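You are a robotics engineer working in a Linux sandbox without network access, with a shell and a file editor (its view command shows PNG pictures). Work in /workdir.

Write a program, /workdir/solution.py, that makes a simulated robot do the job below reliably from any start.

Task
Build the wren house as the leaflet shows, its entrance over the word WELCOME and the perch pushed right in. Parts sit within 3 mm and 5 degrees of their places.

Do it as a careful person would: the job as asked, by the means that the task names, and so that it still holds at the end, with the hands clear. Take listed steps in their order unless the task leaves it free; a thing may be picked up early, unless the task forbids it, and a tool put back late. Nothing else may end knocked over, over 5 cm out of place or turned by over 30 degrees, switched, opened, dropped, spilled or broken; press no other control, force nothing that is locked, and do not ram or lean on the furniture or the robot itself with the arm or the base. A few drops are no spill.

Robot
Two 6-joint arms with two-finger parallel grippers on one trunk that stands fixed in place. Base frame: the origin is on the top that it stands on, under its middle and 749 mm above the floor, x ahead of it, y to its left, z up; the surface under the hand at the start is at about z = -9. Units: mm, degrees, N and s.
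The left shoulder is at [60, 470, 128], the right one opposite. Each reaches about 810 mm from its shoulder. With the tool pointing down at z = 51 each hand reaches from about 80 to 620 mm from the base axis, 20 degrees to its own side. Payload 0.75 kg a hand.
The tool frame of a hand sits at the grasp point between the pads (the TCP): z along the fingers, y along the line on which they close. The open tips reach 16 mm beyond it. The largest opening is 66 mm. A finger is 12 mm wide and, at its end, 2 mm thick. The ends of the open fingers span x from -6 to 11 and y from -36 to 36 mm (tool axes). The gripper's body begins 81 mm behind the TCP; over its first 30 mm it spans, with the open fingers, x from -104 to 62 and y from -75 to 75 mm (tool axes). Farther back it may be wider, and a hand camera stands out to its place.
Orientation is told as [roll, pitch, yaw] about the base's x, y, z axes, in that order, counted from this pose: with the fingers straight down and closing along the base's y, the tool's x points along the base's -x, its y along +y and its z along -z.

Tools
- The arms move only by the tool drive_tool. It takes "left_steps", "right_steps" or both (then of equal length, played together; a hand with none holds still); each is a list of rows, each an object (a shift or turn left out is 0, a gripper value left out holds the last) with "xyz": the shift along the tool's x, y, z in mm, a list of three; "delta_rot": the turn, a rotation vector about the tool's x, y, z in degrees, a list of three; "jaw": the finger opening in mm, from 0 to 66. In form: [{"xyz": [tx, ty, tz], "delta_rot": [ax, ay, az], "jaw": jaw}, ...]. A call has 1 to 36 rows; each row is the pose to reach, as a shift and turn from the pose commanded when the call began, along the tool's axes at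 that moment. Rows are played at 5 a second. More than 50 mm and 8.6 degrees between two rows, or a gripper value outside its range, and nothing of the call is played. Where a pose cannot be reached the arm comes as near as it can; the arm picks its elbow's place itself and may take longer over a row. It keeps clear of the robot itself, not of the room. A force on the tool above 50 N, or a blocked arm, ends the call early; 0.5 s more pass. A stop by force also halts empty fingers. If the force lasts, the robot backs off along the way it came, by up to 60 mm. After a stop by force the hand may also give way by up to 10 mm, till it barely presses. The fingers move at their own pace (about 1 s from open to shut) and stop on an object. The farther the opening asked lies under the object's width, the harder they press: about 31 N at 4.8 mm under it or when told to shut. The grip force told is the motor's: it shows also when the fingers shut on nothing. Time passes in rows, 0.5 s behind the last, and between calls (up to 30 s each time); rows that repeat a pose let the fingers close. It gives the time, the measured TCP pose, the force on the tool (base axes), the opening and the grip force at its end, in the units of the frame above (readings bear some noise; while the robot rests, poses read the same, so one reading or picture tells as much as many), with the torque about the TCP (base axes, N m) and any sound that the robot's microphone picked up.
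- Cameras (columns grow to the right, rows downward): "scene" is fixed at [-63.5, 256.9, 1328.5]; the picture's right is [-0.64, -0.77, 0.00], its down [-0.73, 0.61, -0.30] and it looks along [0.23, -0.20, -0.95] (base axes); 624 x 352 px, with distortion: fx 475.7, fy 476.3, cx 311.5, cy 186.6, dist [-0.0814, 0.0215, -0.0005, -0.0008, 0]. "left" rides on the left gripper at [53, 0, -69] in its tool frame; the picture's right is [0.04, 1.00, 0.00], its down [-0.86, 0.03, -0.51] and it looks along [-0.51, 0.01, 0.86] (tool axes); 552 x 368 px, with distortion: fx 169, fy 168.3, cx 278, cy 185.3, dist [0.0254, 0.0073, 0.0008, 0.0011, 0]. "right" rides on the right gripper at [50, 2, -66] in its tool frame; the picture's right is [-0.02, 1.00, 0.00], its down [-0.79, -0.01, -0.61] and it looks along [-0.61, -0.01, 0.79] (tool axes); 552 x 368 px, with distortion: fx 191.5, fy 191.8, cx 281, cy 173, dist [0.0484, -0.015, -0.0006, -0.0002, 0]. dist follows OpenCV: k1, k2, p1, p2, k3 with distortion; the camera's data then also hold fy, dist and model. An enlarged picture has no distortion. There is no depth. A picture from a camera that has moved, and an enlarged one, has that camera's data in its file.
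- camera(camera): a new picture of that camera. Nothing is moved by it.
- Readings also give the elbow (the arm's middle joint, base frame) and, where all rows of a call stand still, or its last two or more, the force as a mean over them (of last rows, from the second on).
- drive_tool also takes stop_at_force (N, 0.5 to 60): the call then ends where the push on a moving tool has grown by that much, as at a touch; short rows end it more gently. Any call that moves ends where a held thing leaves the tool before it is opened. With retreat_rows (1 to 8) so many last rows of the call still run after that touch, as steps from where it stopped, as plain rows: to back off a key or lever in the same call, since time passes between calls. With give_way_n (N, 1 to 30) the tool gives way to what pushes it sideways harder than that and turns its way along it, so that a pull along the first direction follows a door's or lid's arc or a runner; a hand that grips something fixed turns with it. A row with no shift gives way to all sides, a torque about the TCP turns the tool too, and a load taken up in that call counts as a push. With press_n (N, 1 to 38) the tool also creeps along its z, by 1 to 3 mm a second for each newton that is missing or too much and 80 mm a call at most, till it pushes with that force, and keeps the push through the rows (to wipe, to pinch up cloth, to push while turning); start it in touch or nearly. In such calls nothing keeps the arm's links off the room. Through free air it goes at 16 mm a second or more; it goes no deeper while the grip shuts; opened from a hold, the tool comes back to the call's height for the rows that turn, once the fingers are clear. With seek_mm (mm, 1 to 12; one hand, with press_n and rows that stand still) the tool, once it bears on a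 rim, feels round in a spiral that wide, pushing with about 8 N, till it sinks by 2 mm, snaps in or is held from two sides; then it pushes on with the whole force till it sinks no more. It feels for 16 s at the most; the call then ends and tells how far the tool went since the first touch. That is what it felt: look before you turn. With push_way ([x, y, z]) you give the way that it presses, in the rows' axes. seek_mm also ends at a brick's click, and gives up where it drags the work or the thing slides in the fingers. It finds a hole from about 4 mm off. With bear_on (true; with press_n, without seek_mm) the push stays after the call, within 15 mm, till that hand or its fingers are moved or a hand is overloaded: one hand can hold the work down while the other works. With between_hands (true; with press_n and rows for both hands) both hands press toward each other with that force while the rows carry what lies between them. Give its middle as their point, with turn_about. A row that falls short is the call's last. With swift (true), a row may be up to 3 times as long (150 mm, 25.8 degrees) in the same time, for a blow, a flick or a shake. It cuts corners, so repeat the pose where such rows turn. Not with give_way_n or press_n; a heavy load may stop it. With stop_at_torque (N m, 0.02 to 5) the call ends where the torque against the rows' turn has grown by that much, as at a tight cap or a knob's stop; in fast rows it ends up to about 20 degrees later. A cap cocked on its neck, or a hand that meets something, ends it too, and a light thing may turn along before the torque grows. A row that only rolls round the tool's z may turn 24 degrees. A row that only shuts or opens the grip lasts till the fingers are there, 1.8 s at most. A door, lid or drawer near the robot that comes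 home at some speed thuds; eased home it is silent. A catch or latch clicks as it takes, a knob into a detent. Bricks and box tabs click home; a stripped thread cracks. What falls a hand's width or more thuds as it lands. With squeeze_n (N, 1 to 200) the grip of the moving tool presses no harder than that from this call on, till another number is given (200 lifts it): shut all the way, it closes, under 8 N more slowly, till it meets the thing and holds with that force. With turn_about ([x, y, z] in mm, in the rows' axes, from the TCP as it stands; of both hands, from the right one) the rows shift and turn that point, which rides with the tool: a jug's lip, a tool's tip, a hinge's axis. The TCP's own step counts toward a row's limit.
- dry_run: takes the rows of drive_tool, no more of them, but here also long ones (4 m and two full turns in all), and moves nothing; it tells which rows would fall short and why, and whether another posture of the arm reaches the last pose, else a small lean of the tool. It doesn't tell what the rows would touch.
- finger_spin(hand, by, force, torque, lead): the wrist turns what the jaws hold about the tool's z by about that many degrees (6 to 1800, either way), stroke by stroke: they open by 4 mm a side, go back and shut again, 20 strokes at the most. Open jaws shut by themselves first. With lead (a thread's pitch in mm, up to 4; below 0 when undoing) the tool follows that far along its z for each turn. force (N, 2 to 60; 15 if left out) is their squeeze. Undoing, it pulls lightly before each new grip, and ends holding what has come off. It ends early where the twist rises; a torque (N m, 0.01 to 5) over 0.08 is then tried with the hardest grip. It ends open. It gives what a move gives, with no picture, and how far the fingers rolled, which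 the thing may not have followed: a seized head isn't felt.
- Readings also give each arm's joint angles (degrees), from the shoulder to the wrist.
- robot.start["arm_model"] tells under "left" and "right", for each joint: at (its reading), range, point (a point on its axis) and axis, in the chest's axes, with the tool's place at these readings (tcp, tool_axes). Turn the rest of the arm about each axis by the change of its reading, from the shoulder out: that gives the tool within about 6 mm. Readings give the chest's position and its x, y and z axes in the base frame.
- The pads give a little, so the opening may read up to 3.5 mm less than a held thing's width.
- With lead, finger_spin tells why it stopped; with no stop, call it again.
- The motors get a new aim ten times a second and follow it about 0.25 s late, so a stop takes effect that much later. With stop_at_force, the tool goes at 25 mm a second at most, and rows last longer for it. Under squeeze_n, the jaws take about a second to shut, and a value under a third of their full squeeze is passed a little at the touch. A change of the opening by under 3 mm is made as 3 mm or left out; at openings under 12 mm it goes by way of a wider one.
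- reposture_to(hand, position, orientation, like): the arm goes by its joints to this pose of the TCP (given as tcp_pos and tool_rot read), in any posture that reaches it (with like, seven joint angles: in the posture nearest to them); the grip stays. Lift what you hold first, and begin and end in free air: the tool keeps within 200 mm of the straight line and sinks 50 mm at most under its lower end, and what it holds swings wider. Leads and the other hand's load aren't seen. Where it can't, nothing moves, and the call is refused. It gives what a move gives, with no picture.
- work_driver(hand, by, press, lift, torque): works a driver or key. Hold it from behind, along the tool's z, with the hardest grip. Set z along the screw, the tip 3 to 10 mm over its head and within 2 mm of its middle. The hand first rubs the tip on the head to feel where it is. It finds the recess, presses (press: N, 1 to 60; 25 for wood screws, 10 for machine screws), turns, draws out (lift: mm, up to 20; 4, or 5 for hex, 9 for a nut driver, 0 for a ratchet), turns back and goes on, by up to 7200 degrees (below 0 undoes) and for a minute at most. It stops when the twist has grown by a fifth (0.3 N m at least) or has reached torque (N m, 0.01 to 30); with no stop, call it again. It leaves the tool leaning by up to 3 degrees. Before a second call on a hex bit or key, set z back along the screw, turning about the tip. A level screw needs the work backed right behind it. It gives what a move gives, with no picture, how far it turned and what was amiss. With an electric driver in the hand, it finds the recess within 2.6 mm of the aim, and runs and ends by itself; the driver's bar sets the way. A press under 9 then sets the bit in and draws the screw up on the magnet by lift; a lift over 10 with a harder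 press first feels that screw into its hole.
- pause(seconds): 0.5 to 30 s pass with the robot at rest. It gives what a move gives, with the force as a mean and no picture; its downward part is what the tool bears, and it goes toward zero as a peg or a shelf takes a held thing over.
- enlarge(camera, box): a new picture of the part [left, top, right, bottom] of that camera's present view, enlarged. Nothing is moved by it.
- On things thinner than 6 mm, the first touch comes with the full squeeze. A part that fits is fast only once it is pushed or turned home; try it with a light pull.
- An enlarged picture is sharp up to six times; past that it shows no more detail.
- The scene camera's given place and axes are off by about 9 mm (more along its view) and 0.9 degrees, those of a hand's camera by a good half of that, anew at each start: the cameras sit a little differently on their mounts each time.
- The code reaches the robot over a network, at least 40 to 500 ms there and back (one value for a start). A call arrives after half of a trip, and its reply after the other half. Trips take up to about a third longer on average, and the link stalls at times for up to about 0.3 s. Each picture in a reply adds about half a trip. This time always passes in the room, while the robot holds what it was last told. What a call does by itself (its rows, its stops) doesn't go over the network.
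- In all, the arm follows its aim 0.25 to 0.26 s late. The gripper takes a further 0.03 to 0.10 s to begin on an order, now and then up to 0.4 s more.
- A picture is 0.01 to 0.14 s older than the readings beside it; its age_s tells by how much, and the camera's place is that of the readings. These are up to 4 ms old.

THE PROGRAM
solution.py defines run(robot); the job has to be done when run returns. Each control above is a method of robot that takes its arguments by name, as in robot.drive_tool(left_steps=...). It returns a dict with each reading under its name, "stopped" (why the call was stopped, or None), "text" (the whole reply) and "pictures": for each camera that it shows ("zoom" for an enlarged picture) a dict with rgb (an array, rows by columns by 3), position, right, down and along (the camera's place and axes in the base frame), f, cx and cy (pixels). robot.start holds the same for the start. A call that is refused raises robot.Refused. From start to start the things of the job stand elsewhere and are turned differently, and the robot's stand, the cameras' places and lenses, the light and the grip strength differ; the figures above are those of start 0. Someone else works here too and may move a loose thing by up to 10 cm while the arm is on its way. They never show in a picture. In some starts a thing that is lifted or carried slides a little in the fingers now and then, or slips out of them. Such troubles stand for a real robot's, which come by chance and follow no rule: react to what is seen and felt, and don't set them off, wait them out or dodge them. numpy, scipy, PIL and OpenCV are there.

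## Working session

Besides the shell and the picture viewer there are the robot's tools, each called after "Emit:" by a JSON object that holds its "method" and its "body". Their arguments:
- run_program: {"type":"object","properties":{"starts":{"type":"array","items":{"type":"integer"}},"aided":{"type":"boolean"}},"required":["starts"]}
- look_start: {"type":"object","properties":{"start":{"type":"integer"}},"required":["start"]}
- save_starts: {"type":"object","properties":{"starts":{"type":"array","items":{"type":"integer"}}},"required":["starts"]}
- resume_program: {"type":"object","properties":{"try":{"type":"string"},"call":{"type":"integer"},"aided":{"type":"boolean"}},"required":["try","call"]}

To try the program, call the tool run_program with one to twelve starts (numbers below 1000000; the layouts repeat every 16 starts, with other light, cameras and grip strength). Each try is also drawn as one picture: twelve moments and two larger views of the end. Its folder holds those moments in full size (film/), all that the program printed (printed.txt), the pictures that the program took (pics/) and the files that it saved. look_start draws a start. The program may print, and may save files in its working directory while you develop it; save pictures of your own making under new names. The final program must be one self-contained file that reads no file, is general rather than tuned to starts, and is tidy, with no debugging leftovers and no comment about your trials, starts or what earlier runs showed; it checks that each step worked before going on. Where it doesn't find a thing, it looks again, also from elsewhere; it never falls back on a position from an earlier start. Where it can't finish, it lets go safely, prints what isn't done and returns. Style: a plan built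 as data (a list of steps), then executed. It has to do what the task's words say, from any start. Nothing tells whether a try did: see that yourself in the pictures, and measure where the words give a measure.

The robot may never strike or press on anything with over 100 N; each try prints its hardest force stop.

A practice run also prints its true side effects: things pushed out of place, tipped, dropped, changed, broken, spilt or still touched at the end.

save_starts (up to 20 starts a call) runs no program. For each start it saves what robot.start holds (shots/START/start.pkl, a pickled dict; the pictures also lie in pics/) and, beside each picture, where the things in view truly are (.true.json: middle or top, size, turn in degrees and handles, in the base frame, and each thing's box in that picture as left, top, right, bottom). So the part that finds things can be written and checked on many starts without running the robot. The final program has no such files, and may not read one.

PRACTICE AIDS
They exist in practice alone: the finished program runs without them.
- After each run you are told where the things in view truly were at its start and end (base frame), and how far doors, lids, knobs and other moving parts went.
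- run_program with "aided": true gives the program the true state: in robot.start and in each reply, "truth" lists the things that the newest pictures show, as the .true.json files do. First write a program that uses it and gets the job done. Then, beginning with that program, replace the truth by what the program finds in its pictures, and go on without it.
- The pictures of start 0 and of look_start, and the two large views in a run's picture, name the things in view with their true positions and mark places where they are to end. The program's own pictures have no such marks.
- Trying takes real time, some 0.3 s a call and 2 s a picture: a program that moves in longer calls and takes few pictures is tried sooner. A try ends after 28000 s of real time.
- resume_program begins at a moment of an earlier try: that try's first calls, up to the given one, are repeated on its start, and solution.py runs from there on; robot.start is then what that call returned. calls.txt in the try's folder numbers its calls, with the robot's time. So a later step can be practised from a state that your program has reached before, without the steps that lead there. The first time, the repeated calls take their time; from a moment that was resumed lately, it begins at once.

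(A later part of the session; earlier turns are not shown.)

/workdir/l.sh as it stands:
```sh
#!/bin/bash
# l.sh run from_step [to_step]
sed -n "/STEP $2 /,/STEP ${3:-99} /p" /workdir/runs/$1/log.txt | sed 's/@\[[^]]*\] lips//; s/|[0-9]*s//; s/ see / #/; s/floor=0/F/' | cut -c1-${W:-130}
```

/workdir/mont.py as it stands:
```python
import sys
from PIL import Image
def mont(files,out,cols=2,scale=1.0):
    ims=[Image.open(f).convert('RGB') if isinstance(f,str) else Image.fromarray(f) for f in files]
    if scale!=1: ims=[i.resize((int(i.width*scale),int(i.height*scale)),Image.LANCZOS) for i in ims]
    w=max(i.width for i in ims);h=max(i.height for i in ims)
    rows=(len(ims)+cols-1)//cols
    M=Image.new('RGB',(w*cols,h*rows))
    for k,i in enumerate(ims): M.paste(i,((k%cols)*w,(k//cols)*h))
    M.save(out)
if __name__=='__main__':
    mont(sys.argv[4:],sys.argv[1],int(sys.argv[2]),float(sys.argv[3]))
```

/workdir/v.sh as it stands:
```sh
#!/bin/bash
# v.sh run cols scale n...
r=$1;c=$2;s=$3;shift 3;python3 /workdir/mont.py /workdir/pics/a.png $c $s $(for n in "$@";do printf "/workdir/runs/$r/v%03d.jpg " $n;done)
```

```bash
cd /workdir && W=170 ./l.sh 033_start98 3 4; W=170 ./l.sh 033_start98 8 9;  W=170 ./l.sh 033_start98 11 12; ./v.sh 033_start98 1 1.0 143 144 145 146
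```

```text
149 STEP 3 entrance gable onto the pegs over WELCOME real 364 cpu 52
149 grasp left 7.0 jaw 36 tip [ 0.   0.  97.4] z [ 0.5  0.  -0.9] q [-81.  44.  49.  32.  83.  93.]
154 #17 entra=0.88 @[345. 233.2 3.5 96.6]
157 #18 entra=0.92 @[345. 233.2 3.5 96.5]
159 #19 entra=0.89 @[344.8 233.1 3.5 96.6]
161 grip 15.8
165 #20 F.80 @[255.5 -28.5 13. -0.1]
169 #21 WF.79 entra=0.92  [0.5 -0.6 14.3] [0.5 -1.5 14.3] ang [-0.6 0. -0.9] d[-10.9 0.1 19.8 -0.1 -0.2 0.3]
172 #22 F.79 entra=0.93  [-0.5 1. 23.5] [-0.5 0.8 23.5] ang [0.4 0. -0.1] d[-10.9 0.1 19.8 -0. -0.2 0.3]
184 #23 F.78 entra=0.92  [-0.3 0.5 15.6] [-0.3 0.4 15.5] ang [1.2 0.1 -0.2] d[-11.1 0.1 20.1 -0. -0.3 0.3]
200 #24 F.80 entra=0.93  [-0.5 0.1 20.3] [-0.5 0.3 20.4] ang [0.2 -0.1 0.1] d[-11. 0.1 19.8 0. -0.3 0.3]
206 #25 F.79 entra=0.93  [-0.1 0.1 19.4] [-0.1 0.2 19.5] ang [0.2 -0.1 0.2] d[-10.9 0.1 19.6 0. -0.3 0.3]
209 #26 F.78 entra=0.92  [-0.4 1. 7. ] [-0.4 1.1 6.9] ang [0.5 0.1 0.1] d[-10.9 0. 19.5 0. -0.4 0.4]
212 #27 F.78 entra=0.92  [-0.3 0.9 0.1] [-0.3 0.7 0.1] ang [0.4 0. -0.2] d[-10.9 0. 19.6 -0. -0.4 0.4]
217 #28 F.87 entra=0.94  [-0.3 1. 0.1] [-0.3 1. 0.1] ang [0.1 0. -0. ] d[-0.3 1. 0.1 0.1 0. -0. ]
217 letgo
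217 STEP 4 first lower side board real 477 cpu 58
432 STEP 8 ridge beam real 888 cpu 90
432 grasp right 1.4 jaw 34 tip [ 0.   0.  15.2] z [ 0.  0. -1.] q [ 68.  29.  62.  -1.  86. -23.]
438 #81 beam=0.97 @[269. -281.4 3.1 95.5]
441 #82 beam=0.97 @[269.1 -281.3 3. 95.5]
443 #83 beam=0.97 @[269. -281.1 2.8 95.5]
445 grip 12.9
449 #84 F.85 @[255.1 -27.2 13.3 -0.1]
453 #85 F.92 beam=0.93  [-0.8 1.1 42. ] [-0.8 0.2 42.5] ang [-0.3 -0.3 -0.4] d[0.5 -0. -1. -0.3 0.5 -0.2]
456 #86 F.91 beam=0.92  [0.4 0.2 24.4] [0.4 -0.1 24.9] ang [-0.2 -0.2 -0.1] d[0.5 -0. -1. -0.3 0.4 -0.1]
462 #87 F.92 beam=0.94  [0.5 -0.2 18.6] [0.5 -0.7 17.8] ang [-0. 0.4 -0.2] d[0.5 -0.1 -0.9 -0.3 0.4 -0.1]
474 #88 F.91 beam=0.93  [0.3 0.1 19.3] [0.3 -0.1 19.1] ang [0.1 0.1 -0.1] d[0.5 -0.1 -1. -0.2 0.3 0.1]
477 #89 F.91 beam=0.93  [-0.3 0.4 12. ] [-0.7 -0.2 3.2] ang [-0.1 4.4 -0.3] d[0.9 -0.1 -1.4 -0.1 4.8 0.3]
477 enter False
481 #90 F.91 beam=0.94  [-0.9 -0.4 24.5] [-0.9 -0.2 22.8] ang [0.1 0.8 0.1] d[0.8 -0.1 -1.1 -0.1 5.3 0.3]
491 #91 F.91 beam=0.94  [0.5 -0. 18.8] [0.5 -0.4 19.4] ang [-0.2 -0.3 -0.2] d[0.8 -0.1 -1.1 -0.1 5.3 0.3]
511 #92 WF.91 beam=0.94  [0.1 0.6 16.3] [0.1 0.1 16.6] ang [-0.5 -0.2 -0.2] d[1.3 -0.1 2.7 -0.1 6.1 0.3]
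519 #93 F.91 beam=0.94  [0.2 0.1 18.9] [0.2 0.2 19.5] ang [-0.1 -0.3 0. ] d[1.2 -0.1 2.8 -0. 6.1 0.3]
523 #94 F.90 beam=0.93  [-0.4 0.4 11.1] [-0.4 0.4 10.9] ang [-0.2 0.1 0. ] d[1.6 -0. 2.5 -0.3 7.4 0.3]
525 urge 1
527 #95 F.89 beam=0.95  [0.1 0.3 11.9] [-0.5 0.2 0.4] ang [-0.4 5.7 -0. ] d[2.2 -0.1 2.5 -0.1 13.3 0.2]
527 enter False
531 #96 F.91 beam=0.94  [-0.1 -0.1 24.4] [-0.1 -0.4 24. ] ang [0. 0.2 -0.1] d[2.2 -0.1 2.4 -0.2 13.3 0.2]
543 #97 F.91 beam=0.94  [0.2 -0.4 19.5] [0.2 -0.8 19.4] ang [-0.1 0.1 -0.2] d[2.3 -0.1 2.4 -0.2 13.3 0.2]
547 #98 F.90 beam=0.93  [0.6 -0.5 9.2] [0.6 -0.8 11. ] ang [-0.5 -0.9 -0.2] d[2.3 -0.1 2.4 -0.1 13.3 0.2]
549 urge 1
551 #99 F.89 beam=0.93  [2.2 -0.6 7.4] [2.1 -0.8 11.5] ang [-0.6 -2.1 -0.1] d[2. -0.1 2.4 0.2 11.9 0.2]
551 enter False
555 #100 F.91 beam=0.94  [3.5 -0.1 24.6] [3.5 -0.4 24.5] ang [0.1 0. -0.1] d[2.1 -0.1 2.3 0.2 11.8 0.1]
569 #101 F.91 beam=0.95  [-0.4 -0.2 18.3] [-0.4 -0.1 17.5] ang [0. 0.4 0. ] d[2.1 -0.1 2.3 0.2 11.8 0.2]
577 #102 F.92 beam=0.95  [-0.1 0.1 19.2] [-0.1 0.2 18.5] ang [0.1 0.4 0.1] d[2.1 -0.1 2.4 0.1 11.8 0.2]
581 #103 F.91 beam=0.94  [-0.7 -0.4 7.1] [-0.7 -0.2 6.6] ang [-0. 0.3 0.1] d[2.1 -0.1 2.3 0.2 11.8 0.2]
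585 #104 F.90 beam=0.94  [-0.3 -0.3 0.3] [-0.3 -0.2 0.2] ang [-0.1 0.1 0.1] d[2. -0.1 2.5 0.1 11.8 0.2]
590 #105 F.92 beam=0.96  [-0. -0.5 0. ] [-0. -0.4 -0.3] ang [-0.5 0.1 0. ] d[-0.1 -0.3 -0.1 -0.5 0.2 0. ]
590 letgo
590 STEP 9 first lower roof slat real 1138 cpu 107
676 STEP 11 first upper roof slat real 1303 cpu 127
676 grasp right 5.7 jaw 61 tip [ 0.   0.  -1.5] z [ 0.  0. -1.] q [ 85.  23.  82. -38.  72.   5.]
680 #127 slat=0.95 @[453.9 -321.2 11.4 101.1]
683 #128 slat=0.96 @[453.7 -321.1 11.4 101. ]
686 #129 slat=0.89 @[454.1 -320.9 11.3 101. ]
688 grip 39.3
692 #130 F.85 @[255. -26.5 13.8 -0.2]
696 #131 F.88 slat=0.89  [0.1 -0.6 31.1] [1. -0.6 30.8] ang [-0.1 8.9 -0.5] d[0.9 -0. 2.8 -0. -0.3 0.3]
699 #132 F.86 slat=0.91  [-0.6 -0.3 21.6] [-0.3 -0.3 21.7] ang [0.1 9.1 -0.2] d[0.8 -0. 2.9 -0.2 -0.3 0.3]
703 #133 F.83 slat=0.91  [-0.4 -0.6 14.9] [-0.7 -0.6 13.9] ang [-0.5 9.1 0.1] d[0.9 -0.1 2.7 -0.1 -0.1 0.2]
707 #134 F.84 slat=0.92  [0. 0.3 17.4] [-0.2 0.3 16.5] ang [-0.5 9. 0. ] d[1. -0.2 2.5 -0.1 -0.1 0.3]
711 #135 F.84 slat=0.91  [-0.3 -0. 7.5] [-0.5 -0. 6.7] ang [-0.4 9.1 0.1] d[0.8 -0.1 2.6 -0. -0.1 0.2]
716 #136 F.94 slat=0.95  [-0.6 -0.3 -0.3] [-0.5 -0.3 -0.1] ang [0.1 -0.1 -0. ] d[-0.5 -0.1 -2.8 0.2 -0.1 -0.1]
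716 letgo
716 STEP 12 second upper roof slat real 1373 cpu 137
```

View /workdir/pics/a.png

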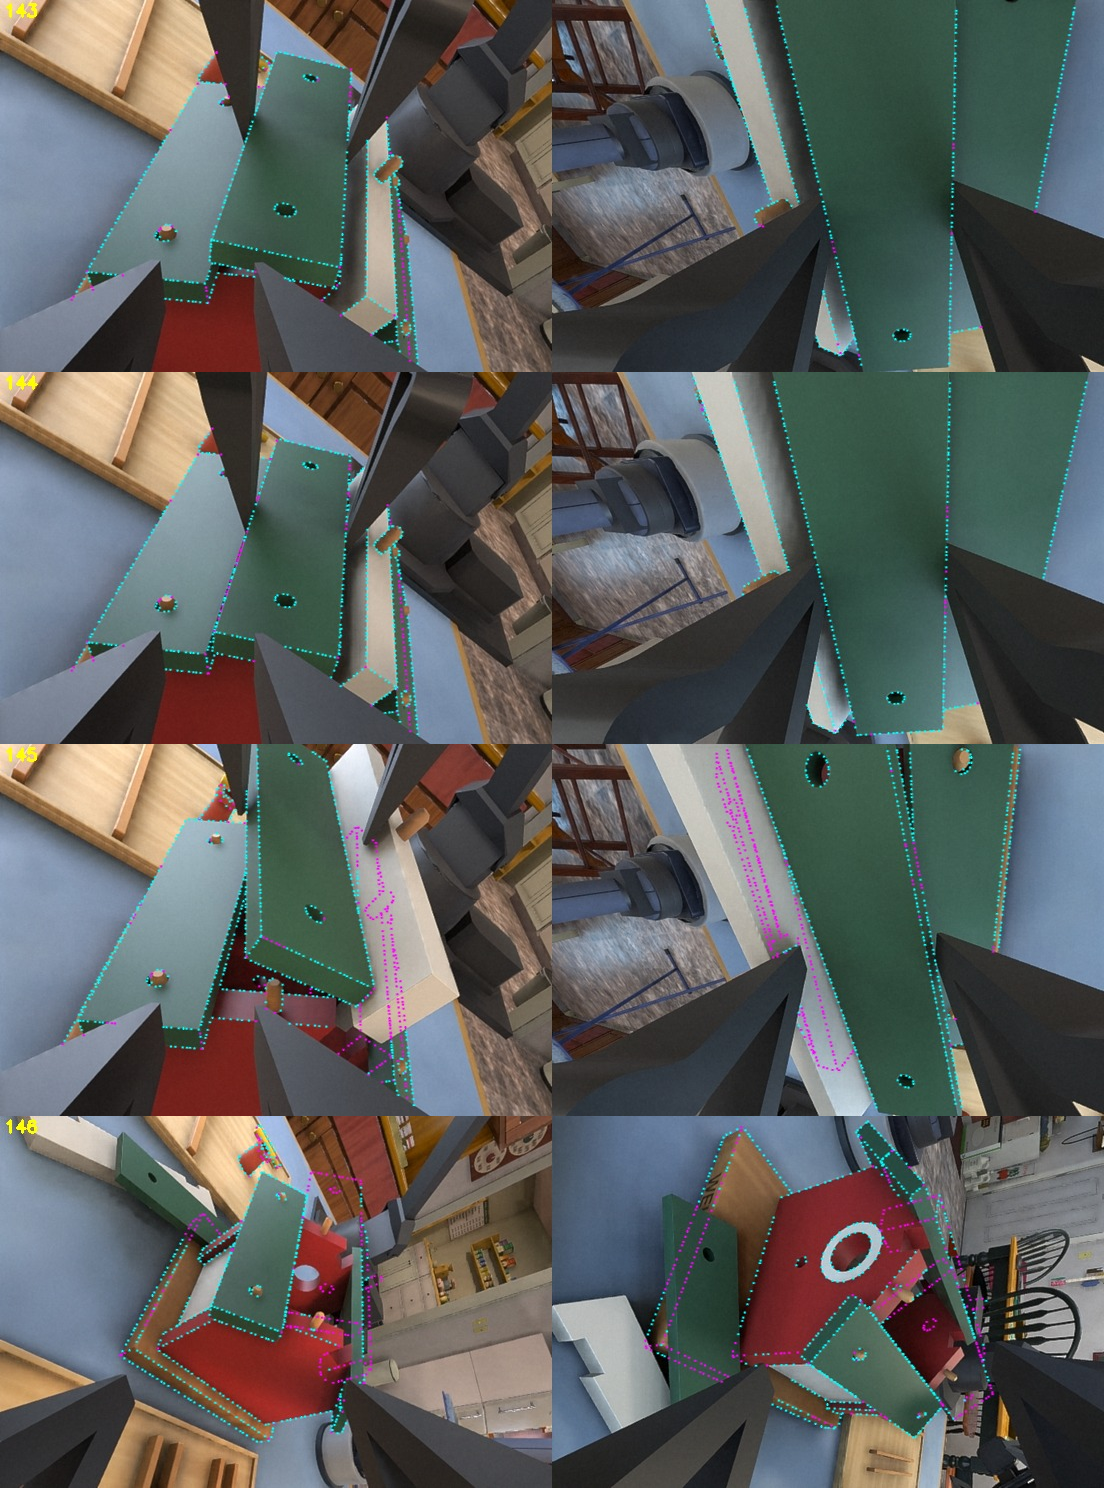

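```bash
cd /workdir && cat src/a_geom.py src/b_parts.py src/c_arm.py
```

```text
from collections import defaultdict, namedtuple
from contextlib import suppress
from dataclasses import dataclass
from itertools import combinations, product

import cv2
import numpy as np
from scipy.spatial import ConvexHull, cKDTree
from scipy.spatial.distance import cdist
from scipy.spatial.transform import Rotation


# ---------------------------------------------------------------- poses

def unit(v):
    v = np.asarray(v, float)
    return v / np.maximum(np.linalg.norm(v, axis=-1, keepdims=True), 1e-12)


def rot(x=0., y=0., z=0.):
    """Rotation matrix of a rotation vector in degrees."""
    return cv2.Rodrigues(np.radians([float(x), float(y), float(z)]))[0]


def rotvec(R):
    return Rotation.from_matrix(R[:3, :3]).as_rotvec(degrees=True)


def pose(p=(0, 0, 0), R=None):
    T = np.eye(4)
    T[:3, 3] = p
    if R is not None:
        T[:3, :3] = R
    return T


def shift(x=0., y=0., z=0.):
    return pose((x, y, z))


def turn(x=0., y=0., z=0.):
    return pose(R=rot(x, y, z))


def inv(T):
    return pose(-T[:3, :3].T @ T[:3, 3], T[:3, :3].T)


def apply(T, points):
    return np.asarray(points, float) @ T[:3, :3].T + T[:3, 3]


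def nudge(T, d):
    """T shifted by d[:3] and turned about its own origin by d[3:], both in outer axes."""
    return pose(T[:3, 3] + d[:3], rot(*d[3:]) @ T[:3, :3])


def delta(A, B):
    """The nudge that takes A to B."""
    return np.r_[B[:3, 3] - A[:3, 3], rotvec(B[:3, :3] @ A[:3, :3].T)]


def apart(A, B):
    d = delta(A, B)
    return np.linalg.norm(d[:3]), np.linalg.norm(d[3:])


def moved(T, v):
    return pose(T[:3, 3] + v, T[:3, :3])


def frame_along(direction, roll):
    """A rotation whose z is the direction; at no roll its y is as near the base's y as can be."""
    z = unit(direction)
    x = unit(np.cross((0.001, 1, 0), z))
    return np.c_[x, np.cross(z, x), z] @ rot(z=roll)


def heading(T):
    return np.degrees(np.arctan2(T[1, 0], T[0, 0]))


def wrap(degrees):
    return (degrees + 180.) % 360. - 180.


# ---------------------------------------------------------------- shapes

def box(x0, x1, y0, y1, z0, z1):
    return np.array([(x, y, z) for x in (x0, x1) for y in (y0, y1) for z in (z0, z1)], float)


def ring(radius, z, sides):
    a = np.arange(sides) * 2 * np.pi / sides
    return np.c_[radius * np.cos(a), radius * np.sin(a), np.full(sides, z)]


def face_planes(points):
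    equations = ConvexHull(points).equations
    return equations[np.unique(np.round(equations, 4) + 0., axis=0, return_index=True)[1]]


class Shape:
    """A solid made of convex pieces, with points sampled along all edges that can show in a picture."""

    STEP = 0.5

    def __init__(self, paint, pieces=(), bevel=0.):
        self.paint, self.bevel = paint, bevel
        self.pieces = [(np.asarray(p, float), face_planes(p), paint) for p in pieces]
        self.rows = []
        for points, _, _ in self.pieces:
            self.add_piece_edges(points)

    def contains(self, points):
        return np.any([(points @ planes[:, :3].T + planes[:, 3]).max(-1) < 0 for _, planes, _ in self.pieces], 0)

    def add_edge(self, points, tangent, n1, n2, sharp, paint):
        rank = (np.arange(len(points)) * 0.6180339887 + 0.37 * len(self.rows)) % 1
        columns = [np.broadcast_to(c, points.shape) for c in (points, tangent, n1, n2)]
        self.rows.append(np.c_[np.hstack(columns), np.full(len(points), sharp), np.full(len(points), paint), rank])

    def line(self, a, b):
        n = max(1, int(np.linalg.norm(b - a) / self.STEP))
        return a + np.outer((np.arange(n) + 0.5) / n, b - a)

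    def add_piece_edges(self, points):
        hull = ConvexHull(points)
        for i, neighbours in enumerate(hull.neighbors):
            for k, j in enumerate(neighbours):
                n1, n2 = hull.equations[i, :3], hull.equations[j, :3]
                if j > i and n1 @ n2 < 0.999:
                    a, b = points[np.delete(hull.simplices[i], k)]
                    along, out = self.line(a, b), unit(n1 + n2)
                    beside = [along + 0.01 * n - 0.05 * unit(out - n * (out @ n)) for n in (n1, n2)]
                    free = ~self.contains(beside[0]) & ~self.contains(beside[1])
                    self.add_edge(along[free], unit(b - a), n1, n2, n1 @ n2 < 0.8, self.paint)

    def add_circle(self, T, radius, z, n1, n2, paint, sharp=True):
        """A round edge about T's z between two faces whose normals are given as (radial, axial)."""
        out = ring(1., 0., max(12, int(2 * np.pi * radius / self.STEP)))
        R, up = T[:3, :3], np.array([0., 0., 1.])
        normals = [(out * n[0] + up * n[1]) @ R.T for n in (n1, n2)]
        self.add_edge(apply(T, out * radius + up * z), np.cross(up, out) @ R.T, *normals, sharp, paint)

    def add_lathe(self, T, profile, paint, rooted=False, sides=36):
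        """A turned solid about T's z; profile lists (radius, z) from foot to head."""
        profile = np.array(profile, float)
        steps = unit(np.diff(profile, axis=0))
        normals = [(0., -1.)] + [(s[1], -s[0]) for s in steps] + [(0., 1.)]
        if rooted:
            normals[0] = normals[1]
        for k, (radius, z) in enumerate(profile):
            sharp = np.dot(normals[k], normals[k + 1]) < 0.3 or (rooted and k == 0)
            self.add_circle(T, radius, z, normals[k], normals[k + 1], paint, sharp)
        for (r0, z0), (r1, z1), n in zip(profile, profile[1:], normals[1:]):
            if z1 > z0:
                points = apply(T, np.vstack([ring(r0, z0, 10), ring(r1, z1, 10)]))
                self.pieces.append((points, face_planes(points), paint))
                for k, (a, b) in enumerate(zip(apply(T, ring(r0, z0, sides)), apply(T, ring(r1, z1, sides)))):
                    n1, n2 = (T[:3, :3] @ rot(z=(k + h) * 360 / sides) @ (n[0], 0, n[1]) for h in (-0.5, 0.5))
                    self.add_edge(self.line(a, b), unit(b - a), n1, n2, False, paint)

    def done(self):
        rows = np.vstack(self.rows)
        self.points, self.tangents, self.n1, self.n2 = (rows[:, k:k + 3] for k in (0, 3, 6, 9))
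        self.sharp, self.paints, self.rank = rows[:, 12] > 0, rows[:, 13].astype(int), rows[:, 14]
        corners = np.vstack([p for p, _, _ in self.pieces])
        body = np.vstack([p for p, _, paint in self.pieces if paint == self.paint])
        self.hull = body[ConvexHull(body).vertices]
        self.skin = np.vstack([self.hull, self.points[np.unique(np.floor(self.points / 5), axis=0, return_index=True)[1]]])
        self.planes = np.vstack([planes for _, planes, _ in self.pieces])
        self.starts = np.cumsum([0] + [len(planes) for _, planes, _ in self.pieces[:-1]])
        self.middle, self.half = (corners.min(0) + corners.max(0)) / 2, np.ptp(corners, axis=0) / 2
        filling = self.middle + self.half * np.random.default_rng(0).uniform(-1, 1, (200, 3))
        self.core = filling[self.contains(filling)]
        self.radius = np.linalg.norm(corners - self.middle, axis=1).max()
        return self


# ---------------------------------------------------------------- the kit, at its nominal size

WOOD, RED, WHITE, GREEN, YELLOW, TABLE, DOWEL, METAL = range(8)
FLOOR_THICKNESS, FLOOR_PEG_HEIGHT, PEG_HEIGHT, PEG_RADIUS = 18., 14., 12., 3.
MIDDLE, HALF_SPAN = 15., 56.6           # the gables stand this far either side of the house's middle
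APEX, PITCH = 128., 35.
UPPER_PEG, LOWER_PEG = 31.75, 72.55     # along the slope, from the apex
PERCH_HEIGHT, TENON = 40., 15.
FLOOR_PEGS = [(x, MIDDLE + y) for x in (-30., 30.) for y in (-HALF_SPAN, HALF_SPAN)]


def on_slope(side, distance):
    return shift(z=APEX) @ turn(y=side * PITCH) @ shift(x=side * distance)


def add_peg(shape, T, height=PEG_HEIGHT):
    shape.add_lathe(T, [(PEG_RADIUS, 0), (PEG_RADIUS, height - 1.5), (PEG_RADIUS - 1.2, height)], DOWEL, True, 24)


def floor_shape():
    """Origin in the middle of the top; WELCOME is on the -y edge, the one farther from the pegs."""
    shape = Shape(WOOD, [box(-80, 80, -90, 90, -FLOOR_THICKNESS, 0)], 2.)
    for x, y in FLOOR_PEGS:
        add_peg(shape, shift(x, y), FLOOR_PEG_HEIGHT)
    return shape.done()


def gable_shape(entrance):
    """Origin in the middle of the foot; the grooves are on the +y face."""
    def strip(x0, x1, back):
        return [(x, y, z) for x in (x0, x1) for y in (-8, back) for z in (0, APEX - abs(x) * np.tan(np.radians(PITCH)))]

    pieces = [box(-7.35, 7.35, -8, 8, 0, 112)]
    for k in (-1, 1):
        pieces += [strip(k * 7.35, k * 48.6, 8), strip(k * 48.6, k * 59.4, 3.1), strip(k * 59.4, k * 66, 8)]
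    shape = Shape(RED, pieces)
    for k in (-1, 1):
        for distance in (UPPER_PEG, LOWER_PEG):
            add_peg(shape, on_slope(k, distance))
        if entrance:
            for z, radius in [(78, 14), (PERCH_HEIGHT, 4)] + [(78, 21)] * (k > 0):
                shape.add_circle(shift(z=z) @ turn(x=90 * k), radius, 8, (0, 1), (0, 1), RED)
    return shape.done()


def slat_shape():
    shape = Shape(GREEN, [box(-20, 20, -80, 80, 0, 9)])
    for y in (-HALF_SPAN, HALF_SPAN):
        shape.add_circle(shift(y=y), 3.6, 9, (0, 1), (0, 1), GREEN)
    return shape.done()


def beam_shape():
    cuts = [-80, -65.4, -47.6, 47.6, 65.4, 80]
    shape = Shape(WHITE, [box(cuts[k], cuts[k + 1], -7, 7, 5 * (k % 2), 30) for k in range(5)])
    add_peg(shape, shift(z=30))
    return shape.done()


def pot_shape():
    shape = Shape(RED)
    shape.add_lathe(pose(), [(12, 0), (9.65, 31), (12, 31), (12, 36)], RED)
    shape.add_circle(pose(), 7, 36, (0, 1), (0, 1), RED)
    return shape.done()


def perch_shape():
    """Origin at the shoulder; the thin end points along +z."""
    shape = Shape(YELLOW)
    shape.add_lathe(pose(), [(5, -42), (6, -41), (6, 0), (4, 0), (4, TENON - 1.5), (3, TENON)], YELLOW)
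    return shape.done()


SHAPES = {"floor": floor_shape(), "entrance gable": gable_shape(True), "plain gable": gable_shape(False),
          "board": Shape(WHITE, [box(-52.5, 52.5, -5, 5, 0, 40)], 1.).done(), "slat": slat_shape(),
          "beam": beam_shape(), "pot": pot_shape(), "perch": perch_shape()}
GABLES, ROUND = ("plain gable", "entrance gable"), ("pot", "perch")
WALLS, RAIL_HEIGHT = (*GABLES, "board"), 13.

# The gripper in its tool frame. Finger sections are (z, from x, to x, from y, to y), y counted from the pad.
FINGERTIP = np.array([2.7, 0., 16.3])
FINGER_SECTIONS = [(16.3, -2., 7.7, 0.2, 1.5), (-32., -14.7, 19.4, 3.6, 20.6), (-60., -22., 26., 4., 24.)]


def finger_shape(side):
    sections = [box(x0, x1, side * y0, side * y1, z, z)[::2] for z, x0, x1, y0, y1 in FINGER_SECTIONS]
    return Shape(METAL, [np.vstack(pair) for pair in zip(sections, sections[1:])]).done()


FINGERS = {side: finger_shape(side) for side in (-1, 1)}
PALM = Shape(METAL, [box(-17, 20, -60, 60, -81, -60), box(-33, 27, -75, 75, -108, -81), box(36, 68, -20, 20, -94, -63),
                     box(-115, -33, -22, 22, -150, -102), box(-35, 35, -35, 35, -225, -108)]).done()
FOREARM = Shape(METAL, [box(-32, 32, -36, 36, -30, 320)]).done()


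# ---------------------------------------------------------------- arms

class Trouble(Exception):
    """A step did not go as it should."""


def hand_pose(position, roll_pitch_yaw):
    return pose(position, Rotation.from_euler("xyz", roll_pitch_yaw, degrees=True).as_matrix() @ np.diag([-1., 1., -1.]))


class Arm:
    """One arm as its motors tell it: kinematics, the last readings, and moves that allow for joint friction."""

    LOW = np.array([-170., -95., 24., -165., 14., -170.])
    HIGH = np.array([170., 66., 165., 165., 121., 170.])
    UPPER, FORE, TOOL = np.array([59.55, 0., 300.]), 300., 199.7
    WEIGHTS = [(1, 8.8, (30, 0, 200)), (2, 7.8, (0, 0, 170)), (5, 9.8, (0, 0, 80))]      # link, newtons, where
    SAG = np.array([0., 0.12, 0.112, 0.65, 0.4, 0.])            # degrees that a joint yields for each N m of weight,
    YIELD = np.array([0.85, 0.2, 0.2, 0.7, 0.5, 3.])            # and for each N m of a push
    SLACK = np.array([0.16, 0.25, 0.15, 0.12, 0.12, 0.18])      # a joint sticks till its aim is this far off,
    DRAG = np.array([0., 0.064, 0.075, 0.2, 0.35, 0.])          # and this much farther for each N m

    def __init__(self, robot, side):
        self.robot, self.side = robot, side
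        self.sign = 1 if side == "left" else -1
        self.shoulder = np.array([60., 470. * self.sign, 128.])
        self.read(robot.start)
        self.aim, self.trim = self.q, 0.
        self.told_mount = inv(self.fk(self.q)) @ Picture(robot.start["pictures"][side]).frame

    def links(self, q):
        """The frames behind each of the six joints, and the tool's."""
        frames = [pose(self.shoulder, rot(z=q[0]))]
        for step in (turn(y=q[1]), pose(self.UPPER, rot(y=q[2])), pose((0, 0, self.FORE), rot(z=q[3])),
                     turn(y=q[4]), turn(z=q[5]), shift(z=self.TOOL)):
            frames.append(frames[-1] @ step)
        return frames

    def fk(self, q):
        return self.links(q)[-1]

    def jacobian(self, q, point):
        """Shift of a point on the tool, and the tool's turn, for one degree at each joint."""
        frames = self.links(q)[:6]
        axes = np.array([T[:3, k] for T, k in zip(frames, (2, 1, 1, 2, 1, 2))])
        return np.c_[np.radians(np.cross(axes, point - np.array(frames)[:, :3, 3])), axes].T

    def ik(self, T):
        wrist = T[:3, 3] - self.TOOL * T[:3, 2] - self.shoulder
        upper, lean = np.linalg.norm(self.UPPER), np.arctan2(self.UPPER[0], self.UPPER[2])
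        bend = np.arccos(np.clip((wrist @ wrist - upper ** 2 - self.FORE ** 2) / (2 * upper * self.FORE), -1, 1))
        rise = np.arctan2(np.hypot(*wrist[:2]), wrist[2])
        rise -= np.arctan2(self.FORE * np.sin(bend), upper + self.FORE * np.cos(bend))
        q = np.degrees([np.arctan2(wrist[1], wrist[0]), rise - lean, bend + lean])
        M = (rot(z=q[0]) @ rot(y=q[1] + q[2])).T @ T[:3, :3]
        return np.r_[q, np.degrees([np.arctan2(M[1, 2], M[0, 2]), np.arccos(np.clip(M[2, 2], -1, 1)),
                                    np.arctan2(M[2, 1], -M[2, 0])])]

    def lead(self, q, way=0., push=(0, 0, 0)):
        """The aim at which joints that move this way (-1, 1, or 0 for at rest) stand at q and push with a force."""
        def torques(link, force, where):
            return np.degrees(force @ self.jacobian(q, apply(frames[link], where))[:3]) * (np.arange(6) <= link) / 1000

        frames = self.links(q)
        weight, load = sum(torques(link, (0, 0, newtons), where) for link, newtons, where in self.WEIGHTS), torques(6, push, FINGERTIP)
        return q + self.SAG * weight + self.YIELD * load + way * (self.SLACK + self.DRAG * abs(weight + load))

    def room(self, q):
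        """Degrees left to the nearest joint limit."""
        return min((q - self.LOW).min(), (self.HIGH - q).min())

    def read(self, reply):
        self.q = self.ik(hand_pose(reply[self.side + "_tcp_pos"], reply[self.side + "_tool_rot"]))
        self.width, self.posture = reply[self.side + "_gripper_width"], list(reply[self.side + "_joint angles"])
        if reply.get("stopped") or "out of reach" in reply.get("text", ""):
            self.aim = self.lead(self.q)
            raise Trouble(f"the {self.side} arm " + (reply["stopped"] or "fell short"))

    def play(self, aims, jaw=None):
        """Plays joint aims, one a row."""
        for first in range(0, len(aims), 36):
            back, batch = inv(self.fk(self.aim)), aims[first:first + 36]
            rows = [dict(xyz=T[:3, 3].tolist(), delta_rot=rotvec(T).tolist()) for T in (back @ self.fk(q) for q in batch)]
            if jaw is not None:
                rows[0]["jaw"] = float(np.clip(jaw, 0, 66))
            reply = self.robot.drive_tool(**{self.side + "_steps": rows})
            self.aim = batch[-1]
            self.read(reply)

    def hop(self, T):
        """Aims at a pose nearby outright, which lands more exactly than rows do."""
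        if self.room(self.ik(T)) < -5:
            raise Trouble(f"a place is out of the {self.side} hand's reach")
        angles = Rotation.from_matrix(T[:3, :3] @ np.diag([-1., 1., -1.])).as_euler("xyz", degrees=True)
        try:
            reply = self.robot.reposture_to(hand=self.side, position=T[:3, 3].tolist(), orientation=angles.tolist(), like=self.posture)
        except self.robot.Refused:
            self.play(self.ramp([self.aim, self.ik(T)], 5))
        else:
            self.aim = self.ik(T)
            self.read(reply)

    def ramp(self, stops, stride):
        """Joint aims through the stops that begin and end gently, with at most stride mm between two."""
        fine = np.vstack([np.linspace(a, b, 12, endpoint=False) for a, b in zip(stops, stops[1:])] + [stops[-1]])
        frames = [self.fk(q) for q in fine]
        steps = np.array([apart(A, B) for A, B in zip(frames, frames[1:])]) / (stride, min(7.5, stride / 3))
        way = np.r_[0, np.cumsum(steps.max(1) + 1e-9)]
        n = int(way[-1]) + 3
        paces = np.minimum(np.minimum((np.arange(n) + 1) / 2, (n - np.arange(n)) / 3.5), 1)
        return list(np.transpose([np.interp(np.cumsum(paces) / paces.sum() * way[-1], way, joint) for joint in fine.T]))

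    def glide(self, path, stride):
        """Goes through joint positions, aiming past each by what the friction holds back."""
        stops = [self.aim]
        for before, q in zip([self.q] + list(path), path):
            stops += [self.lead(end, np.clip((q - before) / 0.1, -1, 1)) for end in (before, q)]
        self.play(self.ramp(stops, stride))

    def lean(self, q, force, way=0.):
        """Stands at q and pushes from there with a force; each call makes up for more of what the joints are off by."""
        self.trim = self.trim + 0.35 * (q - self.q)
        self.play(self.ramp([self.aim, self.lead(q, way, force) + self.trim + 0.4 * (q - self.q)], 5))

    def relax(self, share=1.):
        """Lets up on what the arm presses, by this share."""
        self.play(self.ramp([self.aim, self.aim + share * (self.lead(self.q) - self.aim)], 12))

    def grip(self, jaw):
        self.play([self.aim] * (3 + int(abs(jaw - self.width) / 12)), jaw)
```

```bash
cd /workdir && cat src/g_plan.py; cat dev/hook.py dev/common.py
```

```text
# ---------------------------------------------------------------- getting about

TRUNK = Shape(METAL, [np.vstack([ring(radius, z, 8) for z in (-20, top)]) for radius, top in ((60, 100), (35, 650))]).done()
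SHOULDER = Shape(METAL, [np.vstack([ring(84, z, 12) for z in (-140, 50)])]).done()
LEAFLET = Shape(WHITE, [[(x, y, z) for x, z in ((0, 0), (125, 270), (200, 0)) for y in (-230, 230)]]).done()
RACK_HEIGHT, TRAY_HEIGHT = 22., 5.5
UP = np.array([0., 0., 1.])


def least_gap(movers, obstacles, limit):
    gap = limit
    for a, b in product(movers, obstacles):
        if np.linalg.norm(a.middle - b.middle) < a.radius + b.radius + gap:
            gap = min(gap, a.gaps(b.outward(b.shape.skin), limit).min(), b.gaps(a.outward(a.shape.skin), limit).min())
    return gap


class Pilot:
    """Moves one hand about without touching anything, and takes its pictures."""

    MARGIN = 14.

    def __init__(self, world, hand):
        self.world, self.hand, self.arm = world, hand, hand.arm
        self.view = Picture(world.robot.start["pictures"][self.arm.side])

    def load(self):
        return [part for part in self.world.parts if part.bearer is self.hand]

    def solids(self):
        return self.hand.solids(self.arm.q, self.arm.width)

    def obstacles(self, but=(), other_arm=True):
        other = self.world.other(self.hand)
        solids = [part.solid() for part in self.world.parts if part.bearer is not self.hand and part not in but]
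        return solids + self.world.fixtures + (other.solids(other.arm.q, other.arm.width) if other_arm else [])

    def movers(self, q):
        """The hand, the forearm and the load at these joint angles."""
        tool = self.hand.pose(q)
        return self.hand.solids(q, self.arm.width) + [Solid(p.shape, tool @ p.local(), self.world.scale()) for p in self.load()]

    def clearance(self, q, obstacles):
        movers = self.movers(q)
        return min(least_gap(movers, obstacles, self.MARGIN), min(map(Solid.lowest, movers)) - self.world.table - RACK_HEIGHT)

    def length(self, a, b):
        return np.linalg.norm((a - b) * (9, 9, 7, 5, 5, 2.5))

    def route(self, goal):
        """Joint positions through which the hand gets to the goal with room to spare."""
        start, obstacles, random = self.arm.q, self.obstacles(), np.random.default_rng(0)
        ends = [(q, self.clearance(q, obstacles) - 1) for q in (start, goal)]

        def free(q, margin):
            return self.clearance(q, obstacles) >= min([margin] + [gap + margin * self.length(q, end) / 110 for end, gap in ends])

        def aside(q, offset):
            return np.clip(self.arm.ik(moved(self.arm.fk(q), offset)), self.arm.LOW + 1, self.arm.HIGH - 1)

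        paths = [[start, goal]]
        for up, down in product((15, 35, 60, 90, 130, 180), repeat=2):
            paths.append([start, aside(start, (0, 0, up)), aside(goal, (0, 0, down)), goal])
        for _ in range(300):
            a, b = (aside(q, (0, 0, random.uniform(10, 150))) for q in (start, goal))
            via = aside(a + (b - a) * random.uniform(0, 1, 2).repeat((5, 1)), random.normal((0, 0, 30), 70))
            paths.append([start, a, via, b, goal])
        paths.sort(key=lambda p: sum(map(self.length, p, p[1:])) + 40 * len(p))
        for margin, path in product((self.MARGIN, 6, 2), paths):
            stops = np.vstack([np.linspace(a, b, int(self.length(a, b) / 14) + 2) for a, b in zip(path, path[1:])])
            if all(free(q, margin) for q in random.permutation(stops)):
                return path[1:]
        raise Trouble(f"the {self.arm.side} hand finds no free way")

    def joints(self, T):
        q = self.hand.joints_for(T)
        if self.arm.room(q) < -3:
            raise Trouble(f"a place is out of the {self.arm.side} hand's reach")
        return q

    def headroom(self, T):
        """The lowest place straight over T that has room to spare, or T itself if there is no way up."""
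        obstacles, gaps = self.obstacles(), []
        for up in range(0, 181, 10):
            q = self.hand.joints_for(moved(T, UP * up))
            gaps.append(self.clearance(q, obstacles))
            if up and (self.arm.room(q) < 1 or gaps[-1] < min(gaps[0] - 1, 2)):
                break
            if gaps[-1] >= self.MARGIN:
                return moved(T, UP * up)
        return T

    def rise(self, height):
        """Goes straight up, as far as the arm can, till the hand and its load are over a height."""
        ups = np.arange(height - min(map(Solid.lowest, self.movers(self.arm.q))), 0, -15)
        for T in (moved(self.hand.pose(), UP * up) for up in ups):
            q = self.hand.joints_for(T)
            if self.arm.room(q) > 0 and self.clearance(q, self.obstacles()) > 5:
                return self.slide(T, 20)

    def travel(self, T, stride=40.):
        self.slide(self.headroom(self.hand.pose()), 14)
        over = self.headroom(T)
        self.arm.glide(self.route(self.joints(over)), stride)
        self.arm.hop(self.arm.fk(self.arm.aim))
        if over[2, 3] > T[2, 3]:
            self.slide(T)

    def slide(self, T, stride=10.):
        """Goes to T in a straight line."""
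        here = self.hand.pose()
        legs = int(np.ceil((sum(apart(here, T)) - 0.3) / 25))
        if legs:
            self.arm.glide([self.joints(nudge(here, delta(here, T) * (k + 1) / legs)) for k in range(legs)], stride)

    def approach(self, T, point, back, tolerance, side=(1, 0, 0)):
        """Backs off and comes up to T, always the same way, till a point on the tool stops within the tolerance."""
        arm, at = self.arm, pose(point)
        goal, swing = arm.fk(self.joints(T)) @ at, unit(np.cross(UP, T[:3, 3] - arm.shoulder))
        away = 17 * back + swing * np.sign(swing @ (back + 0.2 * np.array(side))) * max(7 - 17 * abs(swing @ back), 0)
        weights = np.kron(np.eye(2), frame_along(back, 0).T) / np.c_[[1, 1, 3, 1.8, 1.8, 0.8]] / tolerance
        for done in range(9):
            miss = delta(arm.fk(arm.q) @ at, goal)
            off, turned = np.linalg.norm((weights @ miss).reshape(2, 3), axis=1) / (1 + 0.08 * done)
            if max(off, turned) < 1:
                break
            aim = nudge(arm.fk(arm.aim) @ at, miss * np.repeat((0.75 if off < 2 else 1, turned > 1), 3)) @ inv(at)
            arm.hop(moved(aim, away))
            arm.hop(aim)

    def advance(self, T, point, way, tries=2):
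        """Shifts the tool, without turning it, till a point on it has come as far along a way as it would at T."""
        arm, goal = self.arm, apply(self.arm.fk(self.joints(T)), point)
        for _ in range(tries):
            miss = goal - apply(arm.fk(arm.q), point)
            if miss @ way > 0.9:
                arm.hop(moved(arm.fk(arm.aim), miss))

    def press(self, T, axes, stir):
        """Goes for T although something may be in the way, then stirs by that many mm across the axes' z."""
        self.slide(T, 5)
        if stir:
            aim, angles = self.arm.fk(self.arm.aim), np.linspace(0, 4 * np.pi, 17)[1:]
            offsets = np.c_[np.cos(angles), np.sin(angles)] * np.minimum(1, 2 * np.sin(angles / 4))[:, None] @ axes[:, :2].T
            self.arm.play([self.arm.ik(moved(aim, (stir + 1.2) * offset)) for offset in offsets])

    def viewpoint(self, target, direction, distance, roll):
        """The tool pose at which the camera sees the target along a direction, clear of the fingers."""
        sight = self.hand.lens()[:3, :3] @ unit((0, -0.32, 1))
        R = frame_along(direction, roll) @ frame_along(sight, 0).T
        return pose(target - distance * unit(direction) - R @ self.hand.lens()[:3, 3], R)

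    def picture(self, points=None, box=None):
        """A new picture, enlarged to a box or to the points of interest if there are any."""
        side, size = self.arm.side, self.view.size
        if points is not None:
            uv = np.clip(self.view.project(apply(inv(self.hand.camera()), points)), 0, size)
            half = size / 2 * np.clip(((np.ptp(uv, axis=0) + 24) / size).max(), 0.2, 0.75)
            centre = np.clip((uv.min(0) + uv.max(0)) / 2, half, size - half)
            box = np.r_[centre - half, centre + half]
        if box is None:
            data = self.world.robot.camera(camera=side)["pictures"][side]
        else:
            data = self.world.robot.enlarge(camera=side, box=[int(edge) for edge in box])["pictures"]["zoom"]
        picture = Picture(data, self.hand, self.world.other(self.hand))
        self.arm.q = picture.q
        return picture


# ======== development hook ========
import pickle,time,io,os,traceback,sys
cv2.setNumThreads(1)
np.set_printoptions(suppress=True,linewidth=200,precision=1)
class Dev: sees=0;calls=0;t=0;b=None;seat=None;n=0;step=0;log=None;save=True
def note(*a): print(f'{Dev.calls}|{Dev.t:.0f}s',*a,file=Dev.log,flush=True)
class Rec:
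    def __init__(s,robot):
        s.r=robot;s.start=robot.start;s.Refused=robot.Refused;s.f=open('rec.pkl','wb');pickle.dump(dict(robot.start),s.f)
    def __getattr__(s,name):
        def call(**kw):
            try: r=getattr(s.r,name)(**kw)
            except s.Refused as e: note('REFUSED',name,str(e)[:200]);raise
            if name=='reposture_to' and r['t']-Dev.t>4: note('slow hop',r['t']-Dev.t)
            Dev.calls+=1;Dev.last=r;Dev.t=r.get('t',Dev.t);pickle.dump((name,kw,{k:v for k,v in r.items() if k!='pictures'}),s.f);s.f.flush()
            if r.get('stopped'): note('STOPPED',r['stopped'])
            for l in r['text'].splitlines():
                if 'sound' in l.lower() or 'heard' in l.lower(): note('SOUND',l[:150])
            return r
        return call
def named():
    d={'c'+k:v for k,v in globals().items() if isinstance(v,type) and v.__module__==Builder.__module__}
    d.update({'s'+k:v for k,v in SHAPES.items()},TR=TRUNK,SH=SHOULDER,LE=LEAFLET);d.update({'p%d'%k:s.seat for k,s in enumerate(PLAN) if s.seat});return d
def dump(b,f):
    ids={id(v):k for k,v in named().items()};ids[id(Dev.b.world.robot)]='robot'
    p=pickle.Pickler(open(f,'wb'));p.persistent_id=lambda o:ids.get(id(o));p.dump((b,Dev.calls,Dev.n))
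def load(f,robot):
    d=named();d['robot']=robot;u=pickle.Unpickler(open(f,'rb'));u.persistent_load=lambda k:d[k];return u.load()
def draw_over(w,pic):
    im=pic.rgb.copy()
    for o in w.outlines([pic],w.parts):
        o.search(3)
        for u,h in zip(o.uv,o.hits()): cv2.circle(im,tuple(np.round(u*16).astype(int)),9,(0,255,255) if h>.5 else (255,0,255),-1,cv2.LINE_AA,4)
    return cv2.resize(im,(552,372))
def wrap_method(cls,name,after):
    f=getattr(cls,name,None)
    if f is None: return
    def g(*a,**k):
        r=f(*a,**k);after(r,*a,**k);return r
    setattr(cls,name,g)
def after_see(r,w,pictures,loose=(),*a,**k):
    Dev.n+=1;s='W'*(Dev.sees-1)+' '.join(f'{p.kind[:5]}={r.get(p,0):.2f}' for p in loose)
    for p in loose:
        if p.bearer is not None and Dev.seat and p.kind==Dev.seat.kind:
            s+=' lips '+' '.join(map(str,Dev.b.lips(p,Dev.seat)))+' ang '+str(rotvec(inv(Dev.b.goal(Dev.seat))@p.pose()))+' d'+str(w.belief.mean[p.slots])
        else: s+=' @'+str(np.r_[p.pose()[:3,3],heading(p.pose())])
    note('see',Dev.n,' '.join(s.split()).replace('[ ','['))
    if len(pictures)<=2 and Dev.save:
        im=np.hstack([draw_over(w,p) for p in pictures]);cv2.putText(im,str(Dev.n),(4,16),0,.55,(255,255,0),2)
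        cv2.imwrite(f'v{Dev.n:03d}.jpg',im[...,::-1],[1,92])
wrap_method(World,'track',after_see)
Picture.__getstate__=lambda s:{**{k:v for k,v in s.__dict__.items() if k not in('smooth','rgb')},'png':cv2.imencode('.png',s.rgb,[cv2.IMWRITE_PNG_COMPRESSION,1])[1]}
def _set(s,d):
    s.__dict__.update(d);s.rgb=cv2.imdecode(s.__dict__.pop('png'),1);s.smooth=cv2.GaussianBlur(s.rgb.astype(np.float32),(0,0),0.8)
Picture.__setstate__=_set
_see=World.track
def see_saved(w,pictures,*a,**k):
    if Dev.save: dump((Dev.b,pictures,a,k,Dev.seat),f's{Dev.n+1:03d}.pkl')
    Dev.sees=0;return _see(w,pictures,*a,**k)
wrap_method(World,'see',lambda *a:setattr(Dev,'sees',Dev.sees+1))
World.track=see_saved
wrap_method(Builder,'choose',lambda g,b,*a,**k:note('grasp',g.pilot.arm.side,round(g.cost,1),'jaw',round(g.jaw),'tip',apply(g.grip,FINGERTIP),'z',g.grip[:3,2],'q',g.pilot.hand.joints_for(b.goal(Dev.seat)@g.seat_twin@g.grip).round()))
wrap_method(Arm,'grip',lambda r,a,j:j==0 and note('grip',a.width))
wrap_method(Builder,'enter',lambda r,*a:r or note('enter',r))
for _m in('set_down','reckon','refind'): wrap_method(Builder,_m,lambda r,b,p,*a,_m=_m:note('DID',_m,p.pose()[:3].ravel() if _m=='refind' else ''))
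wrap_method(Builder,'let_go',lambda *a:note('letgo'))
wrap_method(Builder,'tamp',lambda r,*a:note('tamp'))
wrap_method(Pilot,'press',lambda r,*a:a[-1] and note('urge',a[-1]))
wrap_method(Arm,'lean',lambda r,a,q,f,*k:note(' lean',a.side[0],round(np.linalg.norm(f)),'off',delta(a.fk(q)@pose(FINGERTIP),a.fk(a.q)@pose(FINGERTIP)),'trim',a.trim,'F',np.round(Dev.last[a.side+'_force'])))
class Inj: drop={};move=set();rows=0;rng=None
_play=Arm.play
def play_inj(a,aims,jaw=None):
    load=Dev.b and [p for p in Dev.b.world.parts if isinstance(p.bearer,Hand) and p.bearer.arm is a]
    if load and jaw is None and Dev.step in Inj.drop:
        n=Inj.drop[Dev.step]
        if n<len(aims):
            del Inj.drop[Dev.step];_play(a,aims[:n+1]);note('INJ drop at',load[0].solid().middle);a.grip(a.width+6);a.grip(0);Inj.last=a.width;raise Trouble('left the tool')
        Inj.drop[Dev.step]-=len(aims)
    _play(a,aims,jaw)
Arm.play=play_inj
def inject_move(b,k):
    r=Inj.rng;w=b.world
    p=b.floor if k<0 or k==1 else b.choose(PLAN[k].seat).part
    T0=p.pose();obs=[q.solid() for q in w.parts if q not in p.family()]+w.fixtures
    for _ in range(300):
        T=nudge(T0,np.r_[r.uniform(30,100)*rot(z=r.uniform(0,360))[0],0,0,r.uniform(-20,20)])
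        if least_gap([Solid(p.shape,T,w.scale())],obs,20.)>=20 and 170<T[0,3]<430: break
    p.put(None,T,RESTING/8);note('INJ move',p.kind,T0[:3,3],'believed',T[:3,3])
wrap_method(Builder,'refind',lambda r,b,p:FAULTS and note('TRUTH',p.solid().middle,str([t for t in Dev.last.get('truth',[]) if p.kind.split()[-1] in str(t)])[:400]))
def run(robot):
    if FAULTS:
        r=Inj.rng=np.random.default_rng(int(robot.start['pictures']['scene']['rgb'].sum()));exec(FAULTS)
    Dev.log=open('log.txt','w');robot=Rec(robot);first=0;t0=time.time()
    if RESUME:
        first=RESUME[1];b,Dev.calls,Dev.n=load(f'/workdir/runs/{RESUME[0]}/state{first}.pkl',robot);b.__dict__={**Builder(robot).__dict__,**b.__dict__}
    else: b=Builder(robot)
    Dev.b=b
    for k,step in list(enumerate(PLAN))[first:LAST]:
        Dev.seat=step.seat;Dev.step=k;dump(b,f'state{k}.pkl');note('STEP',k,step.title,f'real {time.time()-t0:.0f} cpu {time.process_time():.0f}')
        for m in(k,-k):
            if k and m in Inj.move: inject_move(b,m)
        try: e=b.carry_out(step)
        except Exception: note(traceback.format_exc());print(traceback.format_exc()[-600:]);return
        if e: print('FAILED step',k,e);note('FAILED',e);break
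    else:
        dump(b,f'state{k+1}.pkl');note('END')
        note('OFF',' '.join('%s %.1f/%.1f'%(p.kind[:3],*apart(p.pose()@pose(p.shape.middle),b.floor.pose()@b.sized(s.place)@pose(p.shape.middle))) for s,p in b.fitted.items()))
    b.withdraw()
def _init(s,*a):
    if Dev.log: note('TROUBLE',*a)
Trouble.__init__=_init
import os
os.environ['OPENBLAS_NUM_THREADS']='1'
import pickle,glob,sys,json,time,types
sys.path.insert(0,'/workdir')
for _f in sorted(glob.glob('/workdir/src/*.py')): exec(compile(open(_f).read(),_f,'exec'))
np.set_printoptions(suppress=True,linewidth=200,precision=2)
cv2.setNumThreads(1)
def tile(ims,out,cols,scale=1):
    h=max(i.shape[0] for i in ims);w=max(i.shape[1] for i in ims);rows=-(-len(ims)//cols);M=np.zeros((rows*h,cols*w,3),np.uint8)
    for k,i in enumerate(ims):
        if i.ndim==2:i=i[...,None]
        M[k//cols*h:k//cols*h+i.shape[0],k%cols*w:k%cols*w+i.shape[1]]=i
    if scale!=1:M=cv2.resize(M,None,fx=scale,fy=scale,interpolation=cv2.INTER_AREA if scale<1 else cv2.INTER_CUBIC)
    cv2.imwrite('/workdir/pics/'+out+'.png',M[...,::-1])
def fakerobot(n): return types.SimpleNamespace(start=pickle.load(open(f'/workdir/shots/{n}/start.pkl','rb')))
KIND={'wren house floor':'floor','entrance gable':'entrance gable','plain gable':'plain gable','side board':'board','roof slat':'slat','ridge beam':'beam','chimney pot':'pot','perch':'perch'}
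def truth_parts(n):
    from lay import things
    ts=things(n%16);d={t['name']:np.array(t['size']) for t in ts}
    s=(d['wren house floor'][:2].sum()+d['roof slat'][1]+d['ridge beam'][0])/660;out=[]
    for t in ts:
        k=KIND.get(t['name'])
        if not k: continue
        R=rot(z=t['yaw'])
        if k=='perch': R=R@rot(x=-90)
        out.append((k,pose(np.array(t['centre'])-R@SHAPES[k].middle*s,R)))
    return out,s
def survey_pics(w,n,cols=(4,5),run='012'):
    L=pickle.load(open(f'/workdir/runs/{run}_start{n}/survey.pkl','rb'))
    for h in w.hands: h.arm.q=h.arm.ik(hand_pose((290,500*h.arm.sign,230),(0,0,0)))
    return [[Picture(l[c],*(w.hands if l[0]=='left' else w.hands[::-1])) for c in cols] for l in L]
def overlay(w,pic,z=1):
    im=cv2.resize(pic.rgb,None,fx=z,fy=z,interpolation=cv2.INTER_CUBIC)
    for o in w.outlines([pic],w.parts):
        o.search(4)
        for u,h in zip(o.uv,o.hits()): cv2.circle(im,tuple(np.round(((u+.5)*z-.5)*16).astype(int)),14,(0,255,255) if h>.5 else (255,0,255),-1,cv2.LINE_AA,4)
    return im
def _set(s,d):
    s.__dict__.update(d);s.rgb=cv2.imdecode(s.__dict__.pop('png'),1);s.smooth=cv2.GaussianBlur(s.rgb.astype(np.float32),(0,0),0.8)
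Picture.__setstate__=_set
def load(f):
    d={'c'+k:v for k,v in globals().items() if isinstance(v,type)}
    d.update({'s'+k:v for k,v in SHAPES.items()},TR=TRUNK,SH=SHOULDER,LE=LEAFLET,robot=None);d.update({'p%d'%k:s.seat for k,s in enumerate(PLAN) if s.seat})
    u=pickle.Unpickler(open('/workdir/runs/'+f,'rb'));u.persistent_load=lambda k:d[k];return u.load()[0]
def seeing(run,n):
    "builder,pictures,args,kwargs,seat"
    return load(f'{run}/s{n:03d}.pkl')
def pic_data(f):
    d=json.load(open(f));d['rgb']=cv2.imread(f[:-4]+'png')[...,::-1];return d
def redo_survey(run):
    "fresh builder whose tour() returns the saved survey pictures"
    start=pickle.load(open(f'/workdir/runs/{run}/rec.pkl','rb'))
    b=Builder(types.SimpleNamespace(start=start));w=b.world
    for h in w.hands: h.arm.q=h.arm.ik(hand_pose((290,500*h.arm.sign,230),(0,0,0)))
    fs=sorted(glob.glob(f'/workdir/runs/{run}/pics/*.json'),key=lambda f:int(os.path.basename(f).split('_')[0]))[3:39]
    pics=[Picture(pic_data(f),*(w.hands if k<18 else w.hands[::-1])) for k,f in enumerate(fs)]
    b.tour=lambda:pics
    return b,pics
```

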